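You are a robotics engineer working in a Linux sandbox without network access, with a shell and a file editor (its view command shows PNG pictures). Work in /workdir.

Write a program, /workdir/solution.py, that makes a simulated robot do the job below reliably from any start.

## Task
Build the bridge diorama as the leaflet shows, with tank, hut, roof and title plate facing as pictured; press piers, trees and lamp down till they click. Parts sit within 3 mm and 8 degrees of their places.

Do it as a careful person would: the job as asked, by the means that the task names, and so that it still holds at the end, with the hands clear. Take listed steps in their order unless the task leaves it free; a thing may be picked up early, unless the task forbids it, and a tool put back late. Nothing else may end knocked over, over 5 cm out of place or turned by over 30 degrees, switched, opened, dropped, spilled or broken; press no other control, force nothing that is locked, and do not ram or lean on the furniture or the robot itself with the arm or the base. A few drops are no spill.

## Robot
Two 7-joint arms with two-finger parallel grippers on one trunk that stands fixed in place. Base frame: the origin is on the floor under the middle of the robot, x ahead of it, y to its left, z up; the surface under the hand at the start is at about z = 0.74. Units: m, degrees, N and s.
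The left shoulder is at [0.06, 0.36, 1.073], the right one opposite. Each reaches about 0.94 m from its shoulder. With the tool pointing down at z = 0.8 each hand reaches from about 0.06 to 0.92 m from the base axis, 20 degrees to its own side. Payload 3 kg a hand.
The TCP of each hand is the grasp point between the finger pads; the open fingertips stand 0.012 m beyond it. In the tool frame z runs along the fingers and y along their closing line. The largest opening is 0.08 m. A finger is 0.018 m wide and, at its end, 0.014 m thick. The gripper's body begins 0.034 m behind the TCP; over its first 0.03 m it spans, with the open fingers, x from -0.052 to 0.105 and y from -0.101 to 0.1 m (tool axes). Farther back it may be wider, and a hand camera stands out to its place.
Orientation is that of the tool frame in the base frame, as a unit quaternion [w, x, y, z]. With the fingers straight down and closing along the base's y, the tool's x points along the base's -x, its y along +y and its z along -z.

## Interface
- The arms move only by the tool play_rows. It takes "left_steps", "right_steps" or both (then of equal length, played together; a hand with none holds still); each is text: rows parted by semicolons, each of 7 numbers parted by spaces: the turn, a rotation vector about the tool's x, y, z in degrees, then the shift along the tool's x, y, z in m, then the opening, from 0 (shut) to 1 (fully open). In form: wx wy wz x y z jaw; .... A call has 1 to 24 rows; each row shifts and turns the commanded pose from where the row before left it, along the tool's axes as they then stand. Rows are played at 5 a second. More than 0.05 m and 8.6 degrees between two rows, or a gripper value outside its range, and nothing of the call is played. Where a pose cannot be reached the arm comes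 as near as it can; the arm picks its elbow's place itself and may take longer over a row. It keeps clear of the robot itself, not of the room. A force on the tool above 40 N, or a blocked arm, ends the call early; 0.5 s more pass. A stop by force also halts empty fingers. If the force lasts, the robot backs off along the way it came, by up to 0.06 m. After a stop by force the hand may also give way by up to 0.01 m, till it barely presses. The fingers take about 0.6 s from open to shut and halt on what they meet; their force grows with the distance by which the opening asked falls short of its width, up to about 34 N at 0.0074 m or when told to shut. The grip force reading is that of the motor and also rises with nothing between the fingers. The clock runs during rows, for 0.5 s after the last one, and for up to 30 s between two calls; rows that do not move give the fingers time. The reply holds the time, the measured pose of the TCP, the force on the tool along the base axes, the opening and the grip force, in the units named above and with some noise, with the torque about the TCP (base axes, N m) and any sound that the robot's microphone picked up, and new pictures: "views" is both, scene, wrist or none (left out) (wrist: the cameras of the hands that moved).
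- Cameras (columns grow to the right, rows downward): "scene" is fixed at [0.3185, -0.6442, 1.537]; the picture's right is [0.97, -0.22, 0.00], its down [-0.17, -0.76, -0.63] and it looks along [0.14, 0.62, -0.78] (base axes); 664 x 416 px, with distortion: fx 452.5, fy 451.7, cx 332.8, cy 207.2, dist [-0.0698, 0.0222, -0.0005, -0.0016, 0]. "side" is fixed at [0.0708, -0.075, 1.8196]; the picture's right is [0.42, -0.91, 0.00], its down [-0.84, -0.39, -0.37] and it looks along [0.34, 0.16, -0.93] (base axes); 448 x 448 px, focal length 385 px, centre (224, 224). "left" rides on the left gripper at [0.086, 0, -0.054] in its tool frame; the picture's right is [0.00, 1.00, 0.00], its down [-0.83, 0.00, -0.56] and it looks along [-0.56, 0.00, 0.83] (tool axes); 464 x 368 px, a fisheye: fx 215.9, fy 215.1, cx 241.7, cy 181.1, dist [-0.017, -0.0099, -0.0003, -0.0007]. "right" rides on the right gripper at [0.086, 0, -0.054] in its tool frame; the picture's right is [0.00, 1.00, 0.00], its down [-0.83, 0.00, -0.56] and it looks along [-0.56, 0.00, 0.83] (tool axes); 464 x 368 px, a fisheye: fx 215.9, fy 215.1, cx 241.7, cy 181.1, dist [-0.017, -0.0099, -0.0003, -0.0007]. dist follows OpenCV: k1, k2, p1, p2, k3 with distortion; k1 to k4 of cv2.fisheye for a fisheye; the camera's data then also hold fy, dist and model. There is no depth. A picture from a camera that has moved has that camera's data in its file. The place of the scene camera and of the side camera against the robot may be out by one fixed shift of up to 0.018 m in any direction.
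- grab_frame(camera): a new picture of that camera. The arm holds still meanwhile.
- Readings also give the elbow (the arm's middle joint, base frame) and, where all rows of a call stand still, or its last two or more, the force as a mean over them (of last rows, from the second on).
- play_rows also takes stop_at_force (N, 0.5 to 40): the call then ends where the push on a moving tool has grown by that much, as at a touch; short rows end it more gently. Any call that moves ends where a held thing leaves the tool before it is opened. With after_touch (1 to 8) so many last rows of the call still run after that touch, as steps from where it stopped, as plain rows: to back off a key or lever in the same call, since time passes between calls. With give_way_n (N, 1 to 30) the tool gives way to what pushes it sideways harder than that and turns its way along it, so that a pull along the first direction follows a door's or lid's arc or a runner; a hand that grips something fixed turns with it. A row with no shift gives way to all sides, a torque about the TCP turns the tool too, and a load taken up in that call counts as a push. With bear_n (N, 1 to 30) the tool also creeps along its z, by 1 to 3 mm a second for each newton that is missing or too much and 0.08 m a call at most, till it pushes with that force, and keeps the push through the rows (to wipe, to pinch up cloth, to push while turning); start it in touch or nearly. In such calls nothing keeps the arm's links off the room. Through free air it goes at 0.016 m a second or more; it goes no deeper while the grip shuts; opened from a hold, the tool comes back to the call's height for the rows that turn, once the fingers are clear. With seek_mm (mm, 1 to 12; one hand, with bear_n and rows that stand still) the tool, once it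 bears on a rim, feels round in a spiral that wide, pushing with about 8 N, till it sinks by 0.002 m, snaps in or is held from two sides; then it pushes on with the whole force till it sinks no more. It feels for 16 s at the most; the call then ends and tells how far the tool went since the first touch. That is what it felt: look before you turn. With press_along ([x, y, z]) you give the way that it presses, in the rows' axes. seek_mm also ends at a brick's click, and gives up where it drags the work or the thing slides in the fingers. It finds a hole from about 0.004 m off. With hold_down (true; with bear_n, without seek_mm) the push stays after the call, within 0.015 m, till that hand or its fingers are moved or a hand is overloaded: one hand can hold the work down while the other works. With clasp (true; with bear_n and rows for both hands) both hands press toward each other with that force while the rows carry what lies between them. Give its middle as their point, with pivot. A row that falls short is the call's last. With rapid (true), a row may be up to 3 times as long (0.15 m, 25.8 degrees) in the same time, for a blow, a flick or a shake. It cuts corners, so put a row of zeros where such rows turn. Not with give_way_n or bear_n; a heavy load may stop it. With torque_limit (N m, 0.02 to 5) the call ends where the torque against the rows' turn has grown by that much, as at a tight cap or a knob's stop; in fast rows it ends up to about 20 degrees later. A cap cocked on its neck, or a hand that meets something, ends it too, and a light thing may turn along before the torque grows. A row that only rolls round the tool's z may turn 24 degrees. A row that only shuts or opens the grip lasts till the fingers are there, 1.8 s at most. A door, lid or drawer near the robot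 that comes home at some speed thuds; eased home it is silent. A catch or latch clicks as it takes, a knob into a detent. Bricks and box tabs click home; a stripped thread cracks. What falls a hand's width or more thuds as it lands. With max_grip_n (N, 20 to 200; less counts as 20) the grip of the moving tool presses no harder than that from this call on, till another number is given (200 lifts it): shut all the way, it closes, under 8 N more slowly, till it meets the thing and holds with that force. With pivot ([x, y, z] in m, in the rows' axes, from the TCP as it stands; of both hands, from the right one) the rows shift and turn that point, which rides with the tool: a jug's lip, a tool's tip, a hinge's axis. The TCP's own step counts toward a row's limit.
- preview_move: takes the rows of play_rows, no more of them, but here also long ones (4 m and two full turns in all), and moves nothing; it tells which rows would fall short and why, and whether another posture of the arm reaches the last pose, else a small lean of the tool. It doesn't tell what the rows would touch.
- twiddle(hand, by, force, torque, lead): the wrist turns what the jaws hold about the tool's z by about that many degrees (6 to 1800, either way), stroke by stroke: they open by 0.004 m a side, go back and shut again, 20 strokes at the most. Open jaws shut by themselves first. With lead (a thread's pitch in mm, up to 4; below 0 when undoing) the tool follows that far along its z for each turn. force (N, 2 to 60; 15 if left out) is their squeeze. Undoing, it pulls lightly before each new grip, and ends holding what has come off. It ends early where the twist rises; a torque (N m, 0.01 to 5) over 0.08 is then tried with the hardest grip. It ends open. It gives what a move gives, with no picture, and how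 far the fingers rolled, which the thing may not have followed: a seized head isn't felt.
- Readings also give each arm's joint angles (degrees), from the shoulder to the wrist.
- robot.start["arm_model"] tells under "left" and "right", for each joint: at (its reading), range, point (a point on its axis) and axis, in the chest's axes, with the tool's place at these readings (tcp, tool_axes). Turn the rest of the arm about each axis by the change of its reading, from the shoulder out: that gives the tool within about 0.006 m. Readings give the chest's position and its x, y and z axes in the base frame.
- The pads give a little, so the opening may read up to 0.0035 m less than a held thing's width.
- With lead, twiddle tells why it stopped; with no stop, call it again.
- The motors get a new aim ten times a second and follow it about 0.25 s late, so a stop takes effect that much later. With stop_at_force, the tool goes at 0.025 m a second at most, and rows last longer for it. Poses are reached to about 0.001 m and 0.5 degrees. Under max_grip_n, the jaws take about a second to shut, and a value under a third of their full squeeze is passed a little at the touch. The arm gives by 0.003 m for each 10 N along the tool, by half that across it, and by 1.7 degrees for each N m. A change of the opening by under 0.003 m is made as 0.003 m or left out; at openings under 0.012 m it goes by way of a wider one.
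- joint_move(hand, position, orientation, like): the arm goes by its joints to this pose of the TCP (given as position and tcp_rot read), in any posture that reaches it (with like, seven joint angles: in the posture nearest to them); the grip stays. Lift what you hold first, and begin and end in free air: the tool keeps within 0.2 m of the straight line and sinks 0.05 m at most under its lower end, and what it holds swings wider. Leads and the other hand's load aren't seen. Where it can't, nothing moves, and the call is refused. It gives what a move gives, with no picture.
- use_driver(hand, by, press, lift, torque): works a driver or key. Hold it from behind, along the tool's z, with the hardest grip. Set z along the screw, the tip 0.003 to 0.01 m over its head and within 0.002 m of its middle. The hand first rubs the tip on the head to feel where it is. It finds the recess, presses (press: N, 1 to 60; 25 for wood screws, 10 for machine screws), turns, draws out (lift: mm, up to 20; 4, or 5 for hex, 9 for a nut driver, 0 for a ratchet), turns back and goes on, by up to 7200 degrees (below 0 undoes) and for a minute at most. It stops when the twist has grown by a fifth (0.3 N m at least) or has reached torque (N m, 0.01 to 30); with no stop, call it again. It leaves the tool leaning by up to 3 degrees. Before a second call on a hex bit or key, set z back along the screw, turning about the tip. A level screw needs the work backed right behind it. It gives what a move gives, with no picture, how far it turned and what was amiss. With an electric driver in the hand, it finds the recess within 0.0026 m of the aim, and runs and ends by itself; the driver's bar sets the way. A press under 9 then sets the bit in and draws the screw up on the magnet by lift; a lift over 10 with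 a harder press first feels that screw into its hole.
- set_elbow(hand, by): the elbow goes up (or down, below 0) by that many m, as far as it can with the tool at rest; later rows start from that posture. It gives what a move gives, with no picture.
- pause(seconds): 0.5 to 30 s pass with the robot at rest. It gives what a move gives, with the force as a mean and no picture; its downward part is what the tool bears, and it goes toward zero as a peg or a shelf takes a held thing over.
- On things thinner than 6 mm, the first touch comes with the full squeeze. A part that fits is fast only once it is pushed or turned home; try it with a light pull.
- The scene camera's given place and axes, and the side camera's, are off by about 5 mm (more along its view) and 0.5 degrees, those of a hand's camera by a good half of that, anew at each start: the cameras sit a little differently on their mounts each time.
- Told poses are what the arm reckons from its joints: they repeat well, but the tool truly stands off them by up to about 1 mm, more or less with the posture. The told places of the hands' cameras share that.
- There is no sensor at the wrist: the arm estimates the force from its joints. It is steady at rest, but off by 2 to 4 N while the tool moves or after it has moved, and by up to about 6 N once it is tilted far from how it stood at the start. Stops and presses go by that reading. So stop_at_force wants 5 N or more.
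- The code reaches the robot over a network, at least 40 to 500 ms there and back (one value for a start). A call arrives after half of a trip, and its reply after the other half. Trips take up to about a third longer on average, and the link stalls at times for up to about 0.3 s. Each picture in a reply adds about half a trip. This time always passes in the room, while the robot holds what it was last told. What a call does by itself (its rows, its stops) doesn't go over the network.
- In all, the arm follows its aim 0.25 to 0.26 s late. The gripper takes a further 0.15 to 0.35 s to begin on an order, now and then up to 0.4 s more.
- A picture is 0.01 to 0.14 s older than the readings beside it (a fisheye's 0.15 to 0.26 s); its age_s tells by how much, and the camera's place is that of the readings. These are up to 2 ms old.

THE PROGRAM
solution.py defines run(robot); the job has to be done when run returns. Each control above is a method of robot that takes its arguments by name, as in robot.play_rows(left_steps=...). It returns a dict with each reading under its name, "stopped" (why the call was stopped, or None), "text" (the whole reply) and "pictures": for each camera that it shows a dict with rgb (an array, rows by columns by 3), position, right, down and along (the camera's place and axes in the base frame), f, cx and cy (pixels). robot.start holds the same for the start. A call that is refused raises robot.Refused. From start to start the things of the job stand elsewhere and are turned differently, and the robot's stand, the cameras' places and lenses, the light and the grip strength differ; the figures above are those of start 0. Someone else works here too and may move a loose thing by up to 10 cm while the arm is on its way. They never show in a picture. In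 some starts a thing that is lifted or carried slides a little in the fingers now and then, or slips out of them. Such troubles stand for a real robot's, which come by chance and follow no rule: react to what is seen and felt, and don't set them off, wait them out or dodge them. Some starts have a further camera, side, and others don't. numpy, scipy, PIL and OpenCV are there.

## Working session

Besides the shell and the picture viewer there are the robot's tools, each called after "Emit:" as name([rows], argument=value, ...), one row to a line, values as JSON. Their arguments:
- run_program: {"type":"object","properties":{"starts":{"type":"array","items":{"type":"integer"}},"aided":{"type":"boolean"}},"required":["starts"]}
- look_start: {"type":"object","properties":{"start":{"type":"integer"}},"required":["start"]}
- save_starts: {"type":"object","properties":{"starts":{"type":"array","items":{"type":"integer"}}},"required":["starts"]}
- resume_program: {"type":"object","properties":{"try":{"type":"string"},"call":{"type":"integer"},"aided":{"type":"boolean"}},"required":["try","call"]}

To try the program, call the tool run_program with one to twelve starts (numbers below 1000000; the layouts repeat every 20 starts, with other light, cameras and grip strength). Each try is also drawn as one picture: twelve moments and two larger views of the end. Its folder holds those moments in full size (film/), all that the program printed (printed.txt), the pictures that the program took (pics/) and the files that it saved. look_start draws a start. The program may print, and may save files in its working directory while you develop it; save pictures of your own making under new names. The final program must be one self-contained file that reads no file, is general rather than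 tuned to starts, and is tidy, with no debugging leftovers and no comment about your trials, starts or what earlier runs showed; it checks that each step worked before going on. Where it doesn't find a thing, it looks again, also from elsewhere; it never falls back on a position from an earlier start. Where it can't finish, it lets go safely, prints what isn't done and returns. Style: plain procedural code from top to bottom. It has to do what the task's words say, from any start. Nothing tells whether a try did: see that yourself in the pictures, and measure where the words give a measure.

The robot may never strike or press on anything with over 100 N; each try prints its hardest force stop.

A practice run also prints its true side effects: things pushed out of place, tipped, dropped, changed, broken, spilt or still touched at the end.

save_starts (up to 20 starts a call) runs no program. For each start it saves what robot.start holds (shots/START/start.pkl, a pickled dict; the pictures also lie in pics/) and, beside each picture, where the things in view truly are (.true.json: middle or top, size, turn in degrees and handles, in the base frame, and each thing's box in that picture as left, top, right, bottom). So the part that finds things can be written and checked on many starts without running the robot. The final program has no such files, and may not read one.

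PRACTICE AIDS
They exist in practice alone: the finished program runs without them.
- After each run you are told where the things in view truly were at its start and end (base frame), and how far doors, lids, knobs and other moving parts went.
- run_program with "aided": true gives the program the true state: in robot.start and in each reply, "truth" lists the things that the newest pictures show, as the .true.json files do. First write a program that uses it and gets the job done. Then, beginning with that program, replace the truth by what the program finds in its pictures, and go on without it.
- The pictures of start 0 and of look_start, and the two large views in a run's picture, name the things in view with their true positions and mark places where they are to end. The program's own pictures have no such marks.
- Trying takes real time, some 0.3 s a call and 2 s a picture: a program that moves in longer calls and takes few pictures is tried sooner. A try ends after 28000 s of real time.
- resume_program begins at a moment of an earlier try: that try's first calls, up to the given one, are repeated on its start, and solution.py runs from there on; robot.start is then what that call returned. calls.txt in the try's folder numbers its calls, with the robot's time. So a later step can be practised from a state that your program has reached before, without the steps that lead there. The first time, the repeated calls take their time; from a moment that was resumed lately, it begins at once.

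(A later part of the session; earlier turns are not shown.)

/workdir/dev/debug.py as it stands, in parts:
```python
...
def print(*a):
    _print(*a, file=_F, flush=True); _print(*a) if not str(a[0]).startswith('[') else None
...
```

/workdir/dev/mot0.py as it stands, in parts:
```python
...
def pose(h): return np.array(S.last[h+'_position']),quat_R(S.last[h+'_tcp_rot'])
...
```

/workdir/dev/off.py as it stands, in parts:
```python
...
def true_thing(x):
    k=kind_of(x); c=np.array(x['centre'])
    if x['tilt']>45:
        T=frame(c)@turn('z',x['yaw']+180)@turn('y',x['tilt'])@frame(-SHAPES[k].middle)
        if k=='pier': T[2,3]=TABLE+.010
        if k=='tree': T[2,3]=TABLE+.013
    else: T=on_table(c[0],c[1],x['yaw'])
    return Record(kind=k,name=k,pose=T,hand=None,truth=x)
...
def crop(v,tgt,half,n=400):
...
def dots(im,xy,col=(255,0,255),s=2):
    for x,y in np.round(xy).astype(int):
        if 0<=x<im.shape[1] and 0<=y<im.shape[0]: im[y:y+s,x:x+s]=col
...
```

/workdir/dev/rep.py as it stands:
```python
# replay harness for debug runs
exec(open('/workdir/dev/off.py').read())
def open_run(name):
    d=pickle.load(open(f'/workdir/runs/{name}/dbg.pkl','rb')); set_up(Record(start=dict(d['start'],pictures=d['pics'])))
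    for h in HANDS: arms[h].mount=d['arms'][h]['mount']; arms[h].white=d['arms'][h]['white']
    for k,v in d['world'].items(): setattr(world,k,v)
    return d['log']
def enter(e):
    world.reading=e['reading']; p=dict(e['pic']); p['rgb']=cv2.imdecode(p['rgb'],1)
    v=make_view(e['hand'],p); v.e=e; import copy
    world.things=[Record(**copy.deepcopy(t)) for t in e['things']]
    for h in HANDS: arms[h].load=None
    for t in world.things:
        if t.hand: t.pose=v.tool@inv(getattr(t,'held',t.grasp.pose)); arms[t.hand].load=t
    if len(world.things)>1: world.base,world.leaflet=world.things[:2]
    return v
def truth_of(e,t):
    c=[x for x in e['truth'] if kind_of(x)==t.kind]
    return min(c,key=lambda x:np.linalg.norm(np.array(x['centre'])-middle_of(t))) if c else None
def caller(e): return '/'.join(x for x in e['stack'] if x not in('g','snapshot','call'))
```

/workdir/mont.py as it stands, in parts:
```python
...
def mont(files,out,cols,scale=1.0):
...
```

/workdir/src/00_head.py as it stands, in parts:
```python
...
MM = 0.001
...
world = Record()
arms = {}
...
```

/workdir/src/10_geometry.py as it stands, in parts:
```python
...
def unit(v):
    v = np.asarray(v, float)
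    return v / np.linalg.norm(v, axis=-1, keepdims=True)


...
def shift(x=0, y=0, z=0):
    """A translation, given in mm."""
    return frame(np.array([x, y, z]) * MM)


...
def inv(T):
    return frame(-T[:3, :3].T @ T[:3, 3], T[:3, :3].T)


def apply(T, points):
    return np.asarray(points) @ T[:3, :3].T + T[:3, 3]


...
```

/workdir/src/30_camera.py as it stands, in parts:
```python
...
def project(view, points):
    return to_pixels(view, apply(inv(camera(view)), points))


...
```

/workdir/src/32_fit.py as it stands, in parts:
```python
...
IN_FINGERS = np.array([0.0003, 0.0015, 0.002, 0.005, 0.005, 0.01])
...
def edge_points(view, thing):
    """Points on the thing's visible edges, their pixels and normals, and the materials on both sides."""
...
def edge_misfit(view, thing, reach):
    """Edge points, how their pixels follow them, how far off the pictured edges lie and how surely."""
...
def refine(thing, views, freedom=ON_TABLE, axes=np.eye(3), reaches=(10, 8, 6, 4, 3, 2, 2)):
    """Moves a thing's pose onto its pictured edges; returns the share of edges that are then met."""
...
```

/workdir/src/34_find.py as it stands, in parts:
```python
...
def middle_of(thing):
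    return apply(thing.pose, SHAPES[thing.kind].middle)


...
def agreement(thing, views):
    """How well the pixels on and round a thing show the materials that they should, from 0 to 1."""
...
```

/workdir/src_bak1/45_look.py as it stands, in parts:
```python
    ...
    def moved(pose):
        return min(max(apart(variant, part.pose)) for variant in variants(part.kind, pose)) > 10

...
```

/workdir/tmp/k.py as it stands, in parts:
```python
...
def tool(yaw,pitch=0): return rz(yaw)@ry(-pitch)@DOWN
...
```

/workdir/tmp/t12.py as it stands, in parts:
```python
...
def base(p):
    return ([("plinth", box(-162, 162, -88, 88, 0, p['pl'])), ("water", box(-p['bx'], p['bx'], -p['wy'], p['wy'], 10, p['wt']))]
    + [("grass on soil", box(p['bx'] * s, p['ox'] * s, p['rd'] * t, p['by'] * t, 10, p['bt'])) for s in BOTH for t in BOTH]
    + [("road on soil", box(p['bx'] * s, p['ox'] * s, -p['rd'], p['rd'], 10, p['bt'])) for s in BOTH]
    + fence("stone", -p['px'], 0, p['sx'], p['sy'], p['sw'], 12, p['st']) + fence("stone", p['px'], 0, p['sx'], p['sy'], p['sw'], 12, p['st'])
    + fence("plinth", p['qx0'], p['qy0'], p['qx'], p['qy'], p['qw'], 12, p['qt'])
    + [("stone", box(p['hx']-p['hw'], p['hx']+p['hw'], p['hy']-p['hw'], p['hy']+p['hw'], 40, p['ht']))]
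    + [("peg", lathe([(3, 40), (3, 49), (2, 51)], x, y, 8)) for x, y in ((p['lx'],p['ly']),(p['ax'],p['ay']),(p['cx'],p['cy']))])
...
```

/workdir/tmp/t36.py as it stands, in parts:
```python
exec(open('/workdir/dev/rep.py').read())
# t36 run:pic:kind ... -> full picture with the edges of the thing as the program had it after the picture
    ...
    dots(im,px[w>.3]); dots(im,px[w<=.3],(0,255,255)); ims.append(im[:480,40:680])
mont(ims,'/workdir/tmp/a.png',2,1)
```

```bash
cd /workdir; sed -n 81,95p runs/016_start14/log.txt | cut -c1-190;  sed -n '298,$p' runs/016_start18/log.txt | cut -c1-190 | grep -v "base est" | grep -v TAP | grep -v "load gap" | head -60
```

```text
[253 442s p47] PLAN plate cpu 0.6: insert l 0.4 w76 tilt0 at [ 327.8 -194.6] gcost 0.0 > l 3.2 w76 tilt0 at [414.    3.9]
[257 449s p48]   spot plate True cpu 0.2 est-true [-0.3  0.9  0.4] yaw -0.4 tilt 0.0/0
[257 449s p48]   facing True est-true [-0.3  0.9  0.4] yaw -0.4 tilt 0.0/0
[261 456s p48]   pick True gap 75.5
[265 465s p49]   load gap 75.5 slid [-0.5 -0.3  0.2] est-true [-1.3  0.2 -0.5] yaw -0.1 tilt 0.4/0
[265 465s p49]     base est-true [-0.6 -1.8  0.5] yaw 0.1 tilt 0.0/0
[268 469s p50]   load gap 75.5 slid [0.  0.  1.6] est-true [-0.5 -0.3  1.3] yaw 0.3 tilt 0.3/0
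[268 469s p50]     base est-true [-1.  -3.5  0.5] yaw -0.1 tilt 0.0/0
[270 473s p50]     TAP plate height 6.3 F [0.7 3.4 0. ] TRUE off base-axes [ 2.7 -0.1  4.5] tap-axes [0.0 2.7] yaw 0.0 tilt 0
[273 475s p51]   load gap 75.5 slid [-0.  -0.   1.6] est-true [-1.1 -0.   1.5] yaw 0.1 tilt 0.2/0
[273 475s p51]     base est-true [-1.1 -3.5  0.5] yaw -0.1 tilt 0.0/0
[275 479s p51]     TAP plate height 6.4 F [ 1.7  1.  -0.6] TRUE off base-axes [1.8 1.  4.5] tap-axes [-1.0 1.8] yaw 0.0 tilt 0
[278 481s p52]   load gap 75.5 slid [-0. -0.  0.] est-true [ 0.  -0.3  0.1] yaw -0.3 tilt 0.5/0
[278 481s p52]     base est-true [-0.7 -3.1  0.5] yaw -0.2 tilt 0.0/0
[280 485s p52]     TAP plate height 5.1 F [ 2.5  0.3 -0.8] TRUE off base-axes [ 2.7 -1.1  5.5] tap-axes [1.0 2.7] yaw 0.0 tilt 0
Trying again: the tank does not go into its place.
[663 853s p127] PLAN tank cpu 1.2: lay l 0.0 held gcost 0.0 > l 0.0 w50 tilt0 at [453.  519.7]
[671 865s p128] PLAN tank cpu 0.3: insert l 0.0 w50 tilt0 at [453.  519.7] gcost 0.0 > l 0.8 w50 tilt0 at [563.7  95.6]
[675 868s p129]   spot tank True cpu 1.0 est-true [-0.5 -0.3 -0.9] yaw 0.0 tilt 0.0/0
[679 876s p129]   pick True gap 49.3
[797 1004s p154]   facing True est-true [ 0.2  0.5 -0.6] yaw 0.1 tilt 0.7/0
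[797 1004s p154]   SITS tank False est-true [ 0.2  0.5 -0.6] yaw 0.1 tilt 0.7/0 TRUE on base [9.1 1.5] foot 42.0 mid 58.0 yaw 1.0 tilt 0
[797 1004s p154]   SEATED tank False TRUE on base [9.1 1.5] foot 42.0 mid 58.0 yaw 1.0 tilt 0
Trying again: the tank does not sit right.
[797 1004s p154] PLAN tank cpu 0.4: insert l 1.1 w50 tilt1 at [565.4  93.8] gcost 0.0 > l 0.8 w50 tilt0 at [563.3  95.4]
[801 1011s p155]   spot tank True cpu 0.1 est-true [-0.2  0.4 -0.6] yaw -0.1 tilt 0.7/0
[805 1017s p155]   pick True gap 49.3
[817 1031s p158]   SEATED tank True TRUE on base [7.  0.6] foot 42.0 mid 58.0 yaw 1.0 tilt 0
[817 1031s p158] PLAN truss cpu 0.9: insert l 0.1 w5 tilt15 at [580.5 382. ] gcost 0.3 > l 0.9 w5 tilt15 at [598.5 105.1]
[821 1038s p159]   spot truss True cpu 0.4 est-true [ 0.5 -0.4 -0.1] yaw 1.0 tilt 0.0/0
[825 1044s p159]   pick True gap 4.2
[838 1061s p162]   SEATED truss True TRUE on base [-1.1 36.1] foot 34.0 mid 51.0 yaw -179.0 tilt 0
[838 1061s p162] PLAN truss cpu 0.8: insert l 0.1 w5 tilt15 at [626.7 411.4] gcost 0.3 > l 0.9 w5 tilt15 at [526.5  99.4]
[842 1067s p163]   spot truss True cpu 0.4 est-true [ 0.8  0.1 -0.1] yaw 0.9 tilt 0.0/0
[846 1073s p163]   pick True gap 4.2
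[859 1090s p166]   SEATED truss True TRUE on base [  0.1 -36.1] foot 34.0 mid 51.0 yaw -180.0 tilt 0
[859 1090s p166] PLAN plate cpu 0.5: insert l 0.5 w76 tilt15 at [ 323.4 -312.2] gcost 0.3 > l 1.8 w76 tilt15 at [490.6  97.9]
[863 1096s p167]   spot plate True cpu 0.2 est-true [1.  0.4 0.3] yaw 0.1 tilt 0.0/0
[863 1096s p167]   facing True est-true [1.  0.4 0.3] yaw 0.1 tilt 0.0/0
[867 1102s p167]   pick True gap 75.2
Trying again: the plate does not go into its place.
[989 1236s p191] PLAN plate cpu 1.5: lay l 0.0 held gcost 0.3 > l 0.0 w76 tilt15 at [554.8 385. ]
[998 1250s p192] PLAN plate cpu 0.5: insert l 0.0 w76 tilt15 at [554.8 385. ] gcost 0.3 > l 1.7 w76 tilt15 at [494.2  95.7]
[1002 1253s p193]   spot plate True cpu 0.3 est-true [0.3 0.1 0.4] yaw 0.7 tilt 0.0/0
[1006 1259s p193]   pick True gap 75.2
Trying again: the plate does not go into its place.
[1128 1391s p217] PLAN plate cpu 1.6: lay l 0.0 held gcost 0.3 > l 0.0 w76 tilt15 at [554.8 385. ]
[1137 1404s p218] PLAN plate cpu 0.6: insert l 0.0 w76 tilt15 at [554.8 385. ] gcost 0.3 > l 1.7 w76 tilt15 at [494.   95.8]
[1141 1407s p219]   spot plate True cpu 0.3 est-true [ 0.3 -0.4  0.4] yaw 1.0 tilt 0.0/0
[1145 1412s p219]    play_rows stopped: stopped in row 5 (left hand): the held thing left the tool; the commanded pose is now the measured one heard: None
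Trying again: the plate has slipped out of the fingers.
[1160 1430s p223]   facing False est-true [ 0.8 -0.4 -1.2]  tilt 87.6/90
[1163 1436s p224]   facing True est-true [ 0.3 -0.1 -1.2]  tilt 87.6/90
[1163 1436s p224]   examined plate True cpu 5 at [554.1 383.8] est-true [ 0.3 -0.1 -1.2]  tilt 87.6/90
[1163 1436s p224] PLAN plate cpu 4.9: pass l 0.3 w75.99999999999997 tilt22 at [563.  384.1] gcost 1.2 > 
[1167 1448s p225]   spot plate True cpu 0.2 est-true [ 1.2 -0.4 -1.2]  tilt 87.6/90
[1171 1455s p225]   pick True gap 75.2
[1172 1455s p225]   REFUSED joint_move it found no way there; nothing moved
[1183 1476s p226]   handed over, gap 12.9
[1183 1476s p226] PLAN plate cpu 3.6: lay r 0.0 held gcost 0.9 > r 0.2 w14.0 tilt0 at [344.8 -50. ]
[1185 1482s p226]   REFUSED joint_move it found no way there; nothing moved
[1194 1495s p227] PLAN plate cpu 0.6: insert r 0.2 w76 tilt15 at [344.8 -50. ] gcost 0.3 > r 1.6 w76 tilt15 at [494.   95.8]
[1198 1501s p228]   spot plate True cpu 0.3 est-true [-1.6  0.4  0.3] yaw 1.0 tilt 0.0/0
[1202 1508s p228]   pick True gap 75.2
Trying again: the plate does not go into its place.
[1323 1644s p252] PLAN plate cpu 4.8: lay r 0.0 held gcost 0.3 > r 0.2 w76 tilt15 at [344.8 -50. ]
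[1331 1663s p253] PLAN plate cpu 0.6: insert r 0.2 w76 tilt15 at [344.8 -50. ] gcost 0.3 > r 1.6 w76 tilt15 at [494.4  99.1]
[1335 1666s p254]   spot plate True cpu 0.3 est-true [-1.8  1.2  0.3] yaw 1.0 tilt 0.0/0
[1339 1674s p254]   pick True gap 75.2
[1396 1740s p266]   SEATED plate True TRUE on base [  0.2 -72.1] foot 14.0 mid 23.0 yaw 1.0 tilt 0
[1396 1740s p266] PLAN hut cpu 0.7: insert r 0.1 w36 tilt0 at [ 476.6 -132.7] gcost 0.0 > r 0.2 w36 tilt0 at [630.3 -13.4]
[1400 1747s p267]   spot hut True cpu 0.7 est-true [ 0.9  0.9 -0. ] yaw 0.5 tilt 0.0/0
[1400 1747s p267]   facing True est-true [ 0.9  0.9 -0. ] yaw 0.5 tilt 0.0/0
[1404 1753s p267]   pick True gap 36.0
[1416 1769s p270]   SEATED hut True TRUE on base [119.2  57.8] foot 42.0 mid 59.0 yaw 1.0 tilt 0
```

```bash
cd /workdir; export OMP_NUM_THREADS=1 OPENBLAS_NUM_THREADS=1; cat > tmp/t40.py <<'E'
exec(open('/workdir/dev/rep.py').read())
ims=[]
for a in sys.argv[1:]:
    r,n=a.split(':'); log=open_run(r); e=log[int(n)-1]; v=enter(e); b=world.base
    good=log[16]['things'][0]['pose']; b.pose=good.copy()
    for t in world.things:
        if t.seat is not None: t.pose=b.pose@t.seat
    k=3; im=cv2.resize(np.clip(255*(v.rgb[...,::-1]/255)**.6,0,255).astype(np.uint8),None,fx=k,fy=k,interpolation=cv2.INTER_CUBIC); P,sl,off,w=edge_misfit(v,b,4); px=(project(v,P)+.5)*k-1
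    dots(im,px[w>.3]); dots(im,px[w<=.3],(0,255,255)); ims.append(im[:960,60:1380])
mont(ims,'/workdir/tmp/a.png',1,1)
E
python3 tmp/t40.py 016_start14:50; python3 tmp/t36.py 016_start18:27:deck; cat tmp/t36.py
```

```text
before [-3.22  0.14  0.3 ]
0.5660955964148179
016_start18:27:deck <lambda>/build/fill_seat/pick [-5.63 -2.51  0.3 ]
exec(open('/workdir/dev/rep.py').read())
# t36 run:pic:kind ... -> full picture with the edges of the thing as the program had it after the picture
ims=[]
for a in sys.argv[1:]:
    r,n,kind=a.split(':'); log=open_run(r); e=log[int(n)-1]; v=enter(e)
    c=[t for t in world.things if t.kind==kind]; t=min(c,key=lambda t:np.linalg.norm(middle_of(t)-v.tool[:3,3]))
    if not t.hand: print('before',(middle_of(t)-truth_of(e,t)['centre'])/MM); print(rank(t,[t.pose],[v])[0][0]); spot_again(t,[v])
    print(a,caller(e),(middle_of(t)-truth_of(e,t)['centre'])/MM)
    im=cv2.resize(np.clip(v.rgb[...,::-1],0,255).astype(np.uint8),None,fx=1.5,fy=1.5); P,sl,off,w=edge_misfit(v,t,2); px=project(v,P)*1.5
    dots(im,px[w>.3]); dots(im,px[w<=.3],(0,255,255)); ims.append(im[:480,40:680])
mont(ims,'/workdir/tmp/a.png',2,1)
```

View /workdir/tmp/a.png

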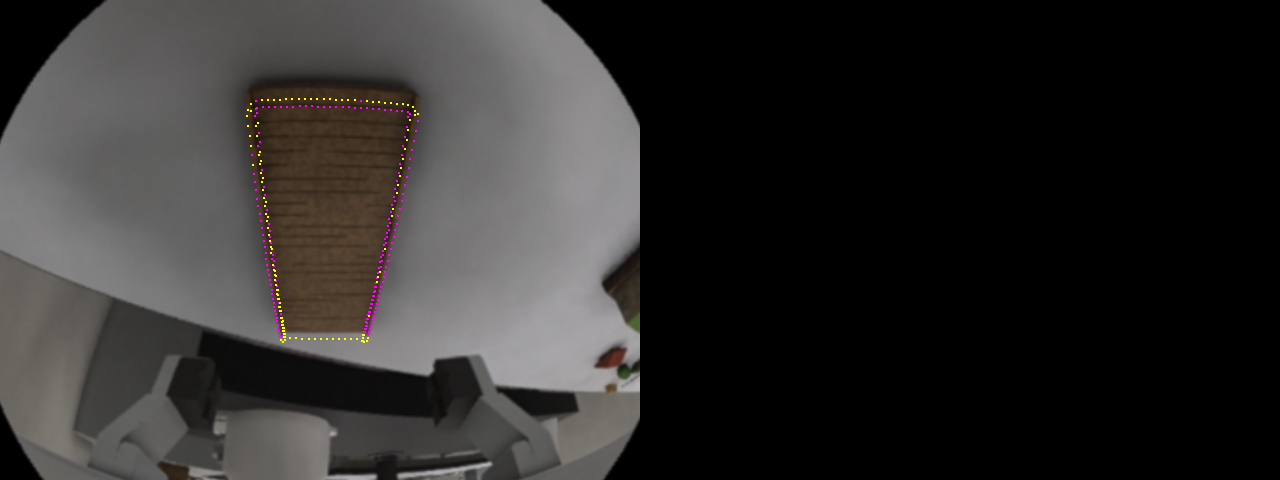

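```bash
cd /workdir; export OMP_NUM_THREADS=1 OPENBLAS_NUM_THREADS=1; cat > tmp/t41.py <<'E'
exec(open('/workdir/dev/rep.py').read())
log=open_run('016_start18'); e=log[26]; v=enter(e); t=[t for t in world.things if t.kind=='deck'][0]; T=true_thing(truth_of(e,t)).pose
for d in range(-8,9,2):
  for reaches in ((10,8,6,4,3,2,2),(4,3,2,2)):
    t.pose=T@shift(d); m=refine(t,[v],reaches=reaches); print(d,reaches,(inv(T)@t.pose)[:2,3]/MM,round(m,3),round(agreement(t,[v]),3),end=' | ')
  print()
t.pose=T; P,px,nr,sd=edge_points(v,t); P,sl,off,w=edge_misfit(v,t,4); L=apply(inv(T),P)/MM
for i in np.flatnonzero((abs(abs(L[:,0])-75)<.1)&(abs(L[:,1])<20))[::3]: print(L[i],sd[:,i],off[i].round(2),w[i].round(2))
im,to=crop(v,apply(T,(0,0,.005)),.11,900); dots(im,to(P[w>.3])); dots(im,to(P[w<=.3]),(0,255,255)); cv2.imwrite('tmp/a.png',im)
E
python3 tmp/t41.py;  sed -i 's#tmp/a.png#tmp/b.png#' tmp/t40.py; python3 tmp/t40.py 016_start14:50
```

```text
-8 (10, 8, 6, 4, 3, 2, 2) [-2.6  -0.38] 0.396 0.766 | -8 (4, 3, 2, 2) [-7.69 -0.24] 0.357 0.742 | 
-6 (10, 8, 6, 4, 3, 2, 2) [-0.36 -0.36] 0.465 0.789 | -6 (4, 3, 2, 2) [-4.78 -0.21] 0.368 0.749 | 
-4 (10, 8, 6, 4, 3, 2, 2) [-0.36 -0.36] 0.464 0.789 | -4 (4, 3, 2, 2) [-2.76 -0.21] 0.393 0.764 | 
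-2 (10, 8, 6, 4, 3, 2, 2) [-0.36 -0.37] 0.462 0.789 | -2 (4, 3, 2, 2) [-0.36 -0.18] 0.454 0.789 | 
0 (10, 8, 6, 4, 3, 2, 2) [-0.36 -0.37] 0.463 0.789 | 0 (4, 3, 2, 2) [-0.34 -0.2 ] 0.471 0.787 | 
2 (10, 8, 6, 4, 3, 2, 2) [ 2.09 -0.32] 0.404 0.807 | 2 (4, 3, 2, 2) [ 2.13 -0.16] 0.417 0.807 | 
4 (10, 8, 6, 4, 3, 2, 2) [ 4.9  -0.29] 0.428 0.804 | 4 (4, 3, 2, 2) [ 4.9 -0.1] 0.423 0.802 | 
6 (10, 8, 6, 4, 3, 2, 2) [ 6.16 -0.28] 0.429 0.8 | 6 (4, 3, 2, 2) [ 6.16 -0.14] 0.426 0.798 | 
8 (10, 8, 6, 4, 3, 2, 2) [ 6.16 -0.28] 0.429 0.8 | 8 (4, 3, 2, 2) [ 7.75 -0.1 ] 0.388 0.793 | 
[-75.    18.67   0.  ] [9 0] -3.15 0.07
[-75.    12.44   0.  ] [9 0] -2.94 0.07
[-75.     6.22   0.  ] [9 0] -3.39 0.06
[-75.   0.   0.] [9 0] -3.63 0.05
[-75.    -6.22   0.  ] [9 0] -1.21 0.22
[-75.   -12.44   0.  ] [9 0] -3.74 0.05
[-75.   -18.67   0.  ] [9 0] -3.93 0.05
[ 75. -10.   8.] [9 0] -0.46 0.87
[75.  2.  8.] [9 0] -0.66 0.78
[75. 14.  8.] [9 0] -0.9 0.67
[-75.    17.38   8.  ] [9 9] 0.94 0.58
[-75.    11.59   8.  ] [9 9] 1.24 0.49
[-75.     5.79   8.  ] [9 9] 0.74 0.7
[-75.   0.   8.] [9 9] 0.5 0.78
[-75.    -5.79   8.  ] [9 9] 0.27 0.86
[-75.   -11.59   8.  ] [9 9] 0.44 0.8
[-75.   -17.38   8.  ] [9 9] 0.2 0.87
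```

View /workdir/tmp/b.png

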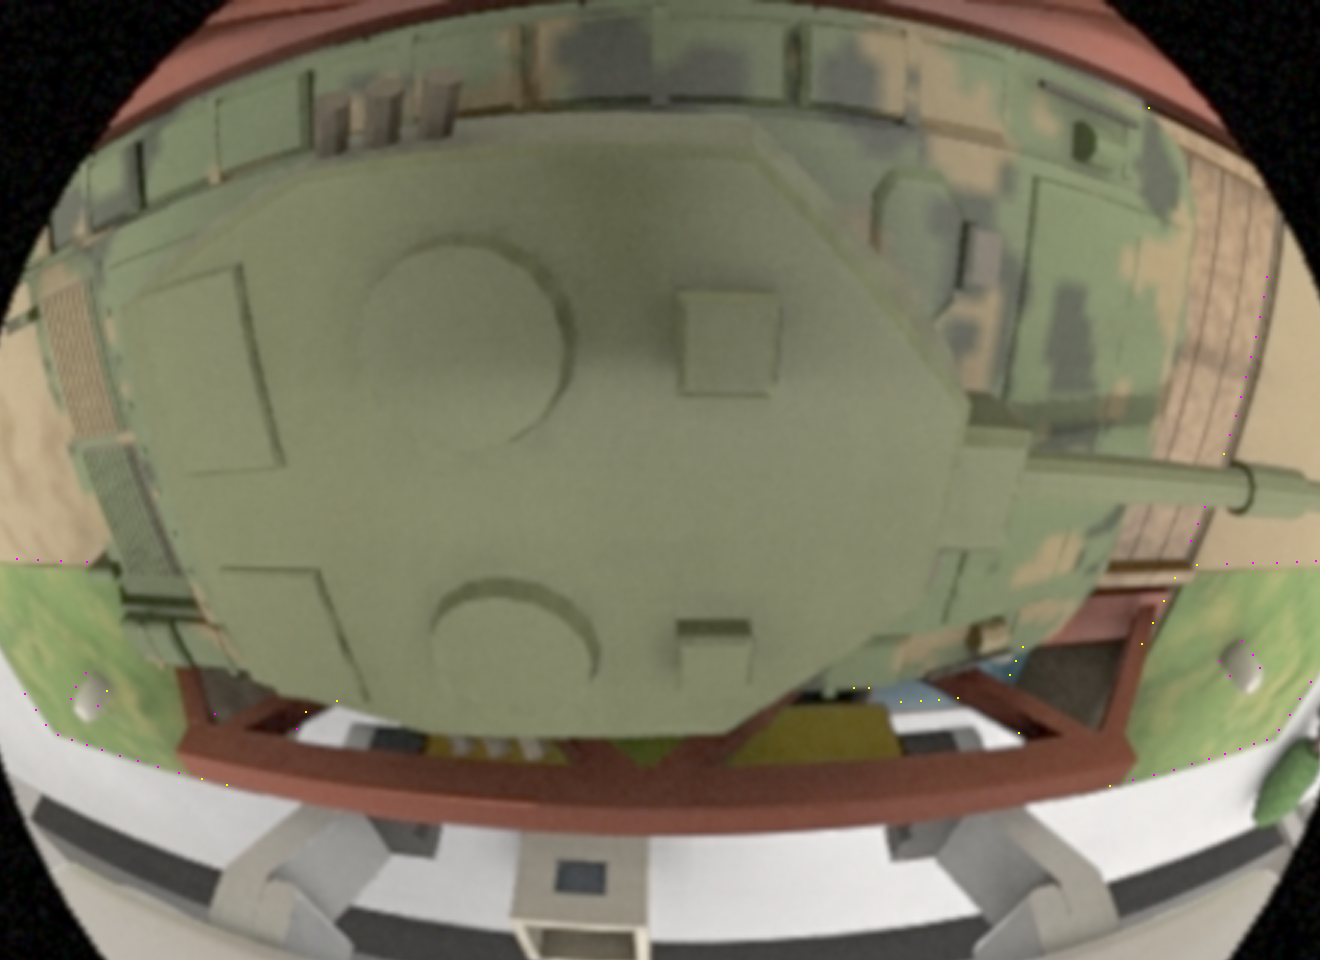

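```bash
cd /workdir; export OMP_NUM_THREADS=1 OPENBLAS_NUM_THREADS=1; cat > dev/bench.py <<'E'
exec(open('/workdir/dev/rep.py').read())
RUNS=sorted(x.split('/')[-2] for x in glob.glob('/workdir/runs/*/dbg.pkl') if int(x.split('/')[-2][:3])>=14)
def surveyed_base(log): return next(e for e in log if 'survey' not in e['stack'] and len(e['things'])>5)['things'][0]['pose']
def put_base(pose):
    world.base.pose=pose.copy()
    for t in world.things:
        if t.seat is not None: t.pose=pose@t.seat
def lineups(runs=RUNS,most=2):
    for r in runs:
        log=open_run(r); n=0; B=surveyed_base(log); x0=None
        for i,e in enumerate(log):
            n=n+1 if 'line_up' in e['stack'] else 0
            if 0<n<=most:
                v=enter(e); yield r,i+1,n,v,e,arms[e['hand']].load,B
E
cat > tmp/t42.py <<'E'
exec(open('/workdir/dev/bench.py').read())
from collections import defaultdict
R=defaultdict(list); moved=defaultdict(set)
for r,i,n,v,e,p,B in lineups():
    xb=truth_of(e,world.base); xp=truth_of(e,p)
    if not xb or not xp: continue
    moved[r].add((*xb['centre'][:2],xb['yaw']))
    put_base(B); m=refine(world.base,[v]); at=apply(inv(B),middle_of(p)); at[2]=0
    db=(apply(world.base.pose,at)-apply(B,at))/MM
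    ax=np.array([np.cross(unit(v.tool[:3,1]*(1,1,0)),(0,0,1)),unit(v.tool[:3,1]*(1,1,0))])
    p.pose=v.tool@inv(p.grasp.pose); e0=(middle_of(p)-xp['centre'])/MM
    level = unit(np.cross(v.tool[:3, 1], (0, 0, 1))); refine(p,[v],IN_FINGERS,np.array([level, np.cross((0, 0, 1), level), (0, 0, 1)]).T); e1=(middle_of(p)-xp['centre'])/MM
    R[p.kind,n].append([*ax@db,*ax@e0,*ax@e1,*ax@(e1-db),m,e1[2]])
for k in sorted(R):
    a=np.array(R[k]); print(k,len(a),'base',a[:,:2].mean(0),a[:,:2].std(0),'open',a[:,2:4].mean(0),a[:,2:4].std(0),'fit',a[:,4:6].mean(0),a[:,4:6].std(0),'rel',a[:,6:8].mean(0),a[:,6:8].std(0),'met',a[:,8].min().round(2),'z',a[:,9].mean().round(1),a[:,9].std().round(1))
for r in moved: print(r,moved[r] if len(moved[r])>1 else '')
E
time python3 tmp/t42.py
```

```text
('deck', 1) 21 base [0.1  0.05] [1.1  1.01] open [ 0.83 -0.1 ] [1.81 0.51] fit [1.27 0.15] [1.7  0.49] rel [1.17 0.11] [1.93 1.06] met 0.29 z 0.2 0.4
('deck', 2) 21 base [0.25 0.05] [1.04 0.81] open [1.08 0.03] [1.88 0.37] fit [1.24 0.14] [1.7  0.34] rel [0.99 0.09] [1.84 0.86] met 0.15 z 0.3 0.4
('hut', 1) 18 base [0.6  0.28] [2.43 1.41] open [0.27 0.17] [0.79 0.46] fit [0.65 0.48] [0.6  0.69] rel [0.06 0.2 ] [2.41 1.58] met 0.18 z -0.2 0.4
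('hut', 2) 18 base [0.9  0.38] [1.82 1.38] open [0.46 0.35] [0.73 0.74] fit [0.73 0.43] [0.53 0.76] rel [-0.17  0.06] [1.87 1.51] met 0.13 z -0.3 0.4
('lamp', 1) 17 base [ 0.82 -0.07] [2.28 2.95] open [-0.37  0.11] [0.58 0.55] fit [-0.32  0.45] [0.54 0.75] rel [-1.14  0.53] [2.31 2.76] met 0.2 z 0.1 0.5
('lamp', 2) 17 base [ 1.04 -0.28] [2.03 2.76] open [-0.57  0.28] [0.55 0.66] fit [-0.59  0.36] [0.56 0.68] rel [-1.63  0.65] [2.37 2.67] met 0.3 z 0.4 0.4
('pier', 1) 61 base [0.34 0.26] [1.14 1.23] open [ 0.39 -0.03] [0.9  0.43] fit [0.76 0.13] [0.65 0.52] rel [ 0.41 -0.13] [1.55 1.07] met 0.07 z -0.6 0.8
('pier', 2) 61 base [0.76 0.6 ] [0.99 1.02] open [0.81 0.12] [0.77 0.46] fit [0.95 0.18] [0.68 0.48] rel [ 0.19 -0.42] [1.26 0.94] met 0.07 z -0.8 0.8
('plate', 1) 38 base [1.31 0.14] [1.29 0.81] open [ 0.36 -0.09] [1.13 0.37] fit [0.65 0.06] [1.04 0.68] rel [-0.66 -0.08] [1.6  1.09] met 0.27 z 0.2 1.2
('plate', 2) 38 base [1.89 1.05] [1.33 1.2 ] open [0.92 0.19] [1.21 0.34] fit [1.03 0.25] [1.1  0.67] rel [-0.86 -0.8 ] [1.64 1.35] met 0.13 z 0.3 0.9
('roof', 1) 17 base [-1.04  0.54] [2.54 1.74] open [0.23 0.07] [0.49 0.42] fit [0.55 0.38] [0.48 0.53] rel [ 1.59 -0.16] [2.45 1.73] met 0.13 z 0.1 0.2
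('roof', 2) 17 base [-0.57  0.48] [2.49 1.41] open [0.59 0.09] [0.65 0.46] fit [0.78 0.22] [0.59 0.49] rel [ 1.36 -0.26] [2.36 1.51] met 0.16 z -0.0 0.4
('tank', 1) 26 base [0.13 0.57] [0.93 1.3 ] open [0.89 6.02] [113.53  20.63] fit [1.16 6.4 ] [113.5   20.66] rel [1.03 5.83] [113.37  20.9 ] met 0.35 z 8.1 29.4
('tank', 2) 24 base [0.08 0.76] [0.83 1.16] open [0.1  0.29] [0.58 0.55] fit [0.35 0.45] [0.66 0.66] rel [ 0.27 -0.31] [1.1  0.88] met 0.17 z -0.4 0.5
('tree', 1) 34 base [0.54 0.95] [2.68 2.25] open [-0.09  0.11] [0.56 0.51] fit [-0.01  0.35] [0.54 0.69] rel [-0.55 -0.6 ] [2.82 2.25] met 0.18 z 0.0 0.5
('tree', 2) 34 base [1.03 1.19] [1.96 2.09] open [0.42 0.4 ] [0.66 0.64] fit [0.44 0.45] [0.63 0.64] rel [-0.59 -0.74] [2.08 1.93] met 0.16 z -0.3 0.5
('truss', 1) 44 base [-0.01 -0.43] [0.88 0.89] open [0.45 0.02] [0.84 0.54] fit [0.54 0.02] [0.78 0.49] rel [0.55 0.44] [1.19 0.91] met 0.45 z -0.3 0.8
('truss', 2) 44 base [-0.39 -0.36] [0.92 0.87] open [0.24 0.02] [0.63 0.62] fit [0.29 0.02] [0.61 0.57] rel [0.67 0.38] [0.9  0.99] met 0.35 z -0.4 0.5
014_start0 
014_start1 
015_start0 {(0.465, 0.15, -93.0), (0.466, 0.149, -93.0)}
015_start10 {(0.41, 0.049, -86.0), (0.411, 0.049, -86.0), (0.411, 0.05, -90.0)}
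015_start2 {(0.561, 0.15, -90.0), (0.559, 0.154, -93.0), (0.56, 0.154, -93.0), (0.557, 0.152, -90.0)}
015_start3 {(0.388, 0.058, -87.0), (0.387, 0.059, -87.0)}
015_start4 
015_start5 {(0.609, 0.101, -90.0), (0.61, 0.102, -90.0), (0.611, 0.103, -91.0), (0.612, 0.105, -91.0), (0.612, 0.104, -91.0), (0.611, 0.101, -90.0)}
015_start6 {(0.377, 0.144, 91.0), (0.374, 0.141, 91.0), (0.374, 0.142, 91.0), (0.375, 0.142, 91.0), (0.376, 0.143, 91.0)}
015_start7 {(0.465, 0.115, -90.0), (0.453, 0.119, -91.0), (0.466, 0.115, -90.0), (0.456, 0.119, -90.0), (0.458, 0.116, -90.0)}
015_start8 {(0.534, 0.016, -108.0), (0.535, 0.016, -109.0), (0.533, 0.017, -108.0), (0.529, 0.013, -107.0), (0.534, 0.015, -108.0), (0.53, 0.012, -107.0), (0.532, 0.015, -107.0), (0.534, 0.016, -109.0), (0.533, 0.016, -108.0), (0.527, 0.014, -108.0), (0.531, 0.015, -107.0), (0.529, 0.012, -107.0), (0.531, 0.014, -107.0), (0.533, 0.015, -108.0), (0.528, 0.013, -107.0)}
015_start9 {(0.585, 0.047, 90.0), (0.588, 0.047, 90.0), (0.588, 0.044, 89.0)}
016_start0 
016_start12 {(0.502, 0.133, 91.0), (0.502, 0.133, 92.0)}
016_start13 {(0.448, 0.222, -107.0), (0.448, 0.222, -106.0)}
016_start14 
016_start15 
016_start16 {(0.41, 0.1, -90.0), (0.411, 0.1, -90.0)}
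016_start17 {(0.446, 0.19, -85.0), (0.445, 0.19, -85.0)}
016_start18 {(0.563, 0.102, -87.0), (0.563, 0.102, -86.0), (0.563, 0.103, -86.0)}
016_start19 {(0.645, 0.088, -91.0), (0.645, 0.087, -91.0), (0.644, 0.088, -91.0)}
016_start5 
016_start8 {(0.529, 0.013, -107.0), (0.53, 0.013, -107.0)}
real	1m56.098s
user	1m54.476s
sys	0m1.016s
```

```bash
cd /workdir; export OMP_NUM_THREADS=1 OPENBLAS_NUM_THREADS=1; grep -n "TAP plate" runs/016_start{15,17,0,5,12,13,16,19,8}/log.txt | awk -F: '{c[$1]++; if(c[$1]<=2) print}' | cut -c1-170;  python3 tmp/t40.py 016_start15:$(grep -m1 "TAP plate" runs/016_start15/log.txt | sed 's/.* p\([0-9]*\)\].*/\1/')
```

```text
runs/016_start15/log.txt:84:[255 398s p47]     TAP plate height 6.6 F [ 0.4  0.7 -0.8] TRUE off base-axes [-3.5  2.1  6.6] tap-axes [2.0 3.5] yaw 0.0 tilt 0
runs/016_start15/log.txt:87:[260 403s p48]     TAP plate height 6.4 F [ 0.7  1.4 -0.9] TRUE off base-axes [-2.4  1.2  5.6] tap-axes [1.2 2.4] yaw 0.0 tilt 1
runs/016_start17/log.txt:131:[365 603s p70]     TAP plate height 3.5 F [0.4 0.2 0.9] TRUE off base-axes [ 2.5 -2.5  1.6] tap-axes [2.5 2.5] yaw 0.0 tilt 111
runs/016_start17/log.txt:134:[370 609s p71]     TAP plate height 3.5 F [-0.4 -0.1  1.1] TRUE off base-axes [ 2.7 -0.5  1.6] tap-axes [0.5 2.7] yaw 0.0 tilt 111
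runs/016_start0/log.txt:88:[258 411s p49]     TAP plate height 4.6 F [-1.   1.3  1.1] TRUE off base-axes [ 1.8 -0.   4.6] tap-axes [0.0 1.8] yaw 0.0 tilt 0
runs/016_start0/log.txt:91:[263 416s p50]     TAP plate height 5.1 F [-0.9  0.2  0.3] TRUE off base-axes [1.7 1.  5.6] tap-axes [-1.0 1.7] yaw 0.0 tilt 0
runs/016_start5/log.txt:80:[236 433s p45]     TAP plate height 5.9 F [-0.7  1.3  1.2] TRUE off base-axes [1.  0.  4.6] tap-axes [-0.0 1.0] yaw 0.0 tilt 0
runs/016_start5/log.txt:83:[241 439s p46]     TAP plate height 6.1 F [ 1.3  1.5 -1.4] TRUE off base-axes [2.  1.  5.6] tap-axes [-1.0 2.0] yaw 0.0 tilt 0
runs/016_start12/log.txt:94:[285 583s p52]     TAP plate height 1.2 F [1.8 2.2 1.4] TRUE off base-axes [ 0.7 -0.   1.6] tap-axes [-0.0 -0.7] yaw 0.0 tilt 0
runs/016_start13/log.txt:92:[275 458s p53]     TAP plate height 6.4 F [ 1.1  1.4 -0.7] TRUE off base-axes [-0.8  2.7  6.6] tap-axes [2.7 0.8] yaw 1.0 tilt 0
runs/016_start13/log.txt:95:[280 464s p54]     TAP plate height 1.4 F [0.9 1.  0.6] TRUE off base-axes [1.  0.2 1.6] tap-axes [0.2 -1.0] yaw 0.0 tilt 0
runs/016_start16/log.txt:87:[262 440s p49]     TAP plate height 0.1 F [1.1 2.5 0.4] TRUE off base-axes [-0.   0.   1.6] tap-axes [-0.0 -0.0] yaw 0.0 tilt 0
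runs/016_start19/log.txt:86:[263 431s p48]     TAP plate height 4.5 F [-0.8 -1.9 -1.3] TRUE off base-axes [1.3 0.  4.6] tap-axes [0.0 -1.3] yaw 0.0 tilt 0
runs/016_start19/log.txt:89:[268 437s p49]     TAP plate height 4.0 F [-1.2 -0.7  0. ] TRUE off base-axes [1.3 0.  4.6] tap-axes [0.0 -1.3] yaw 0.0 tilt 0
runs/016_start8/log.txt:79:[238 440s p45]     TAP plate height 3.8 F [-1.5  1.1  0.2] TRUE off base-axes [-0.2  0.8  3.6] tap-axes [0.8 0.2] yaw 0.0 tilt 0
runs/016_start8/log.txt:82:[243 447s p46]     TAP plate height 1.1 F [0.3 0.8 1.5] TRUE off base-axes [-0.2  0.8  0.6] tap-axes [0.8 0.2] yaw 0.0 tilt 0
```

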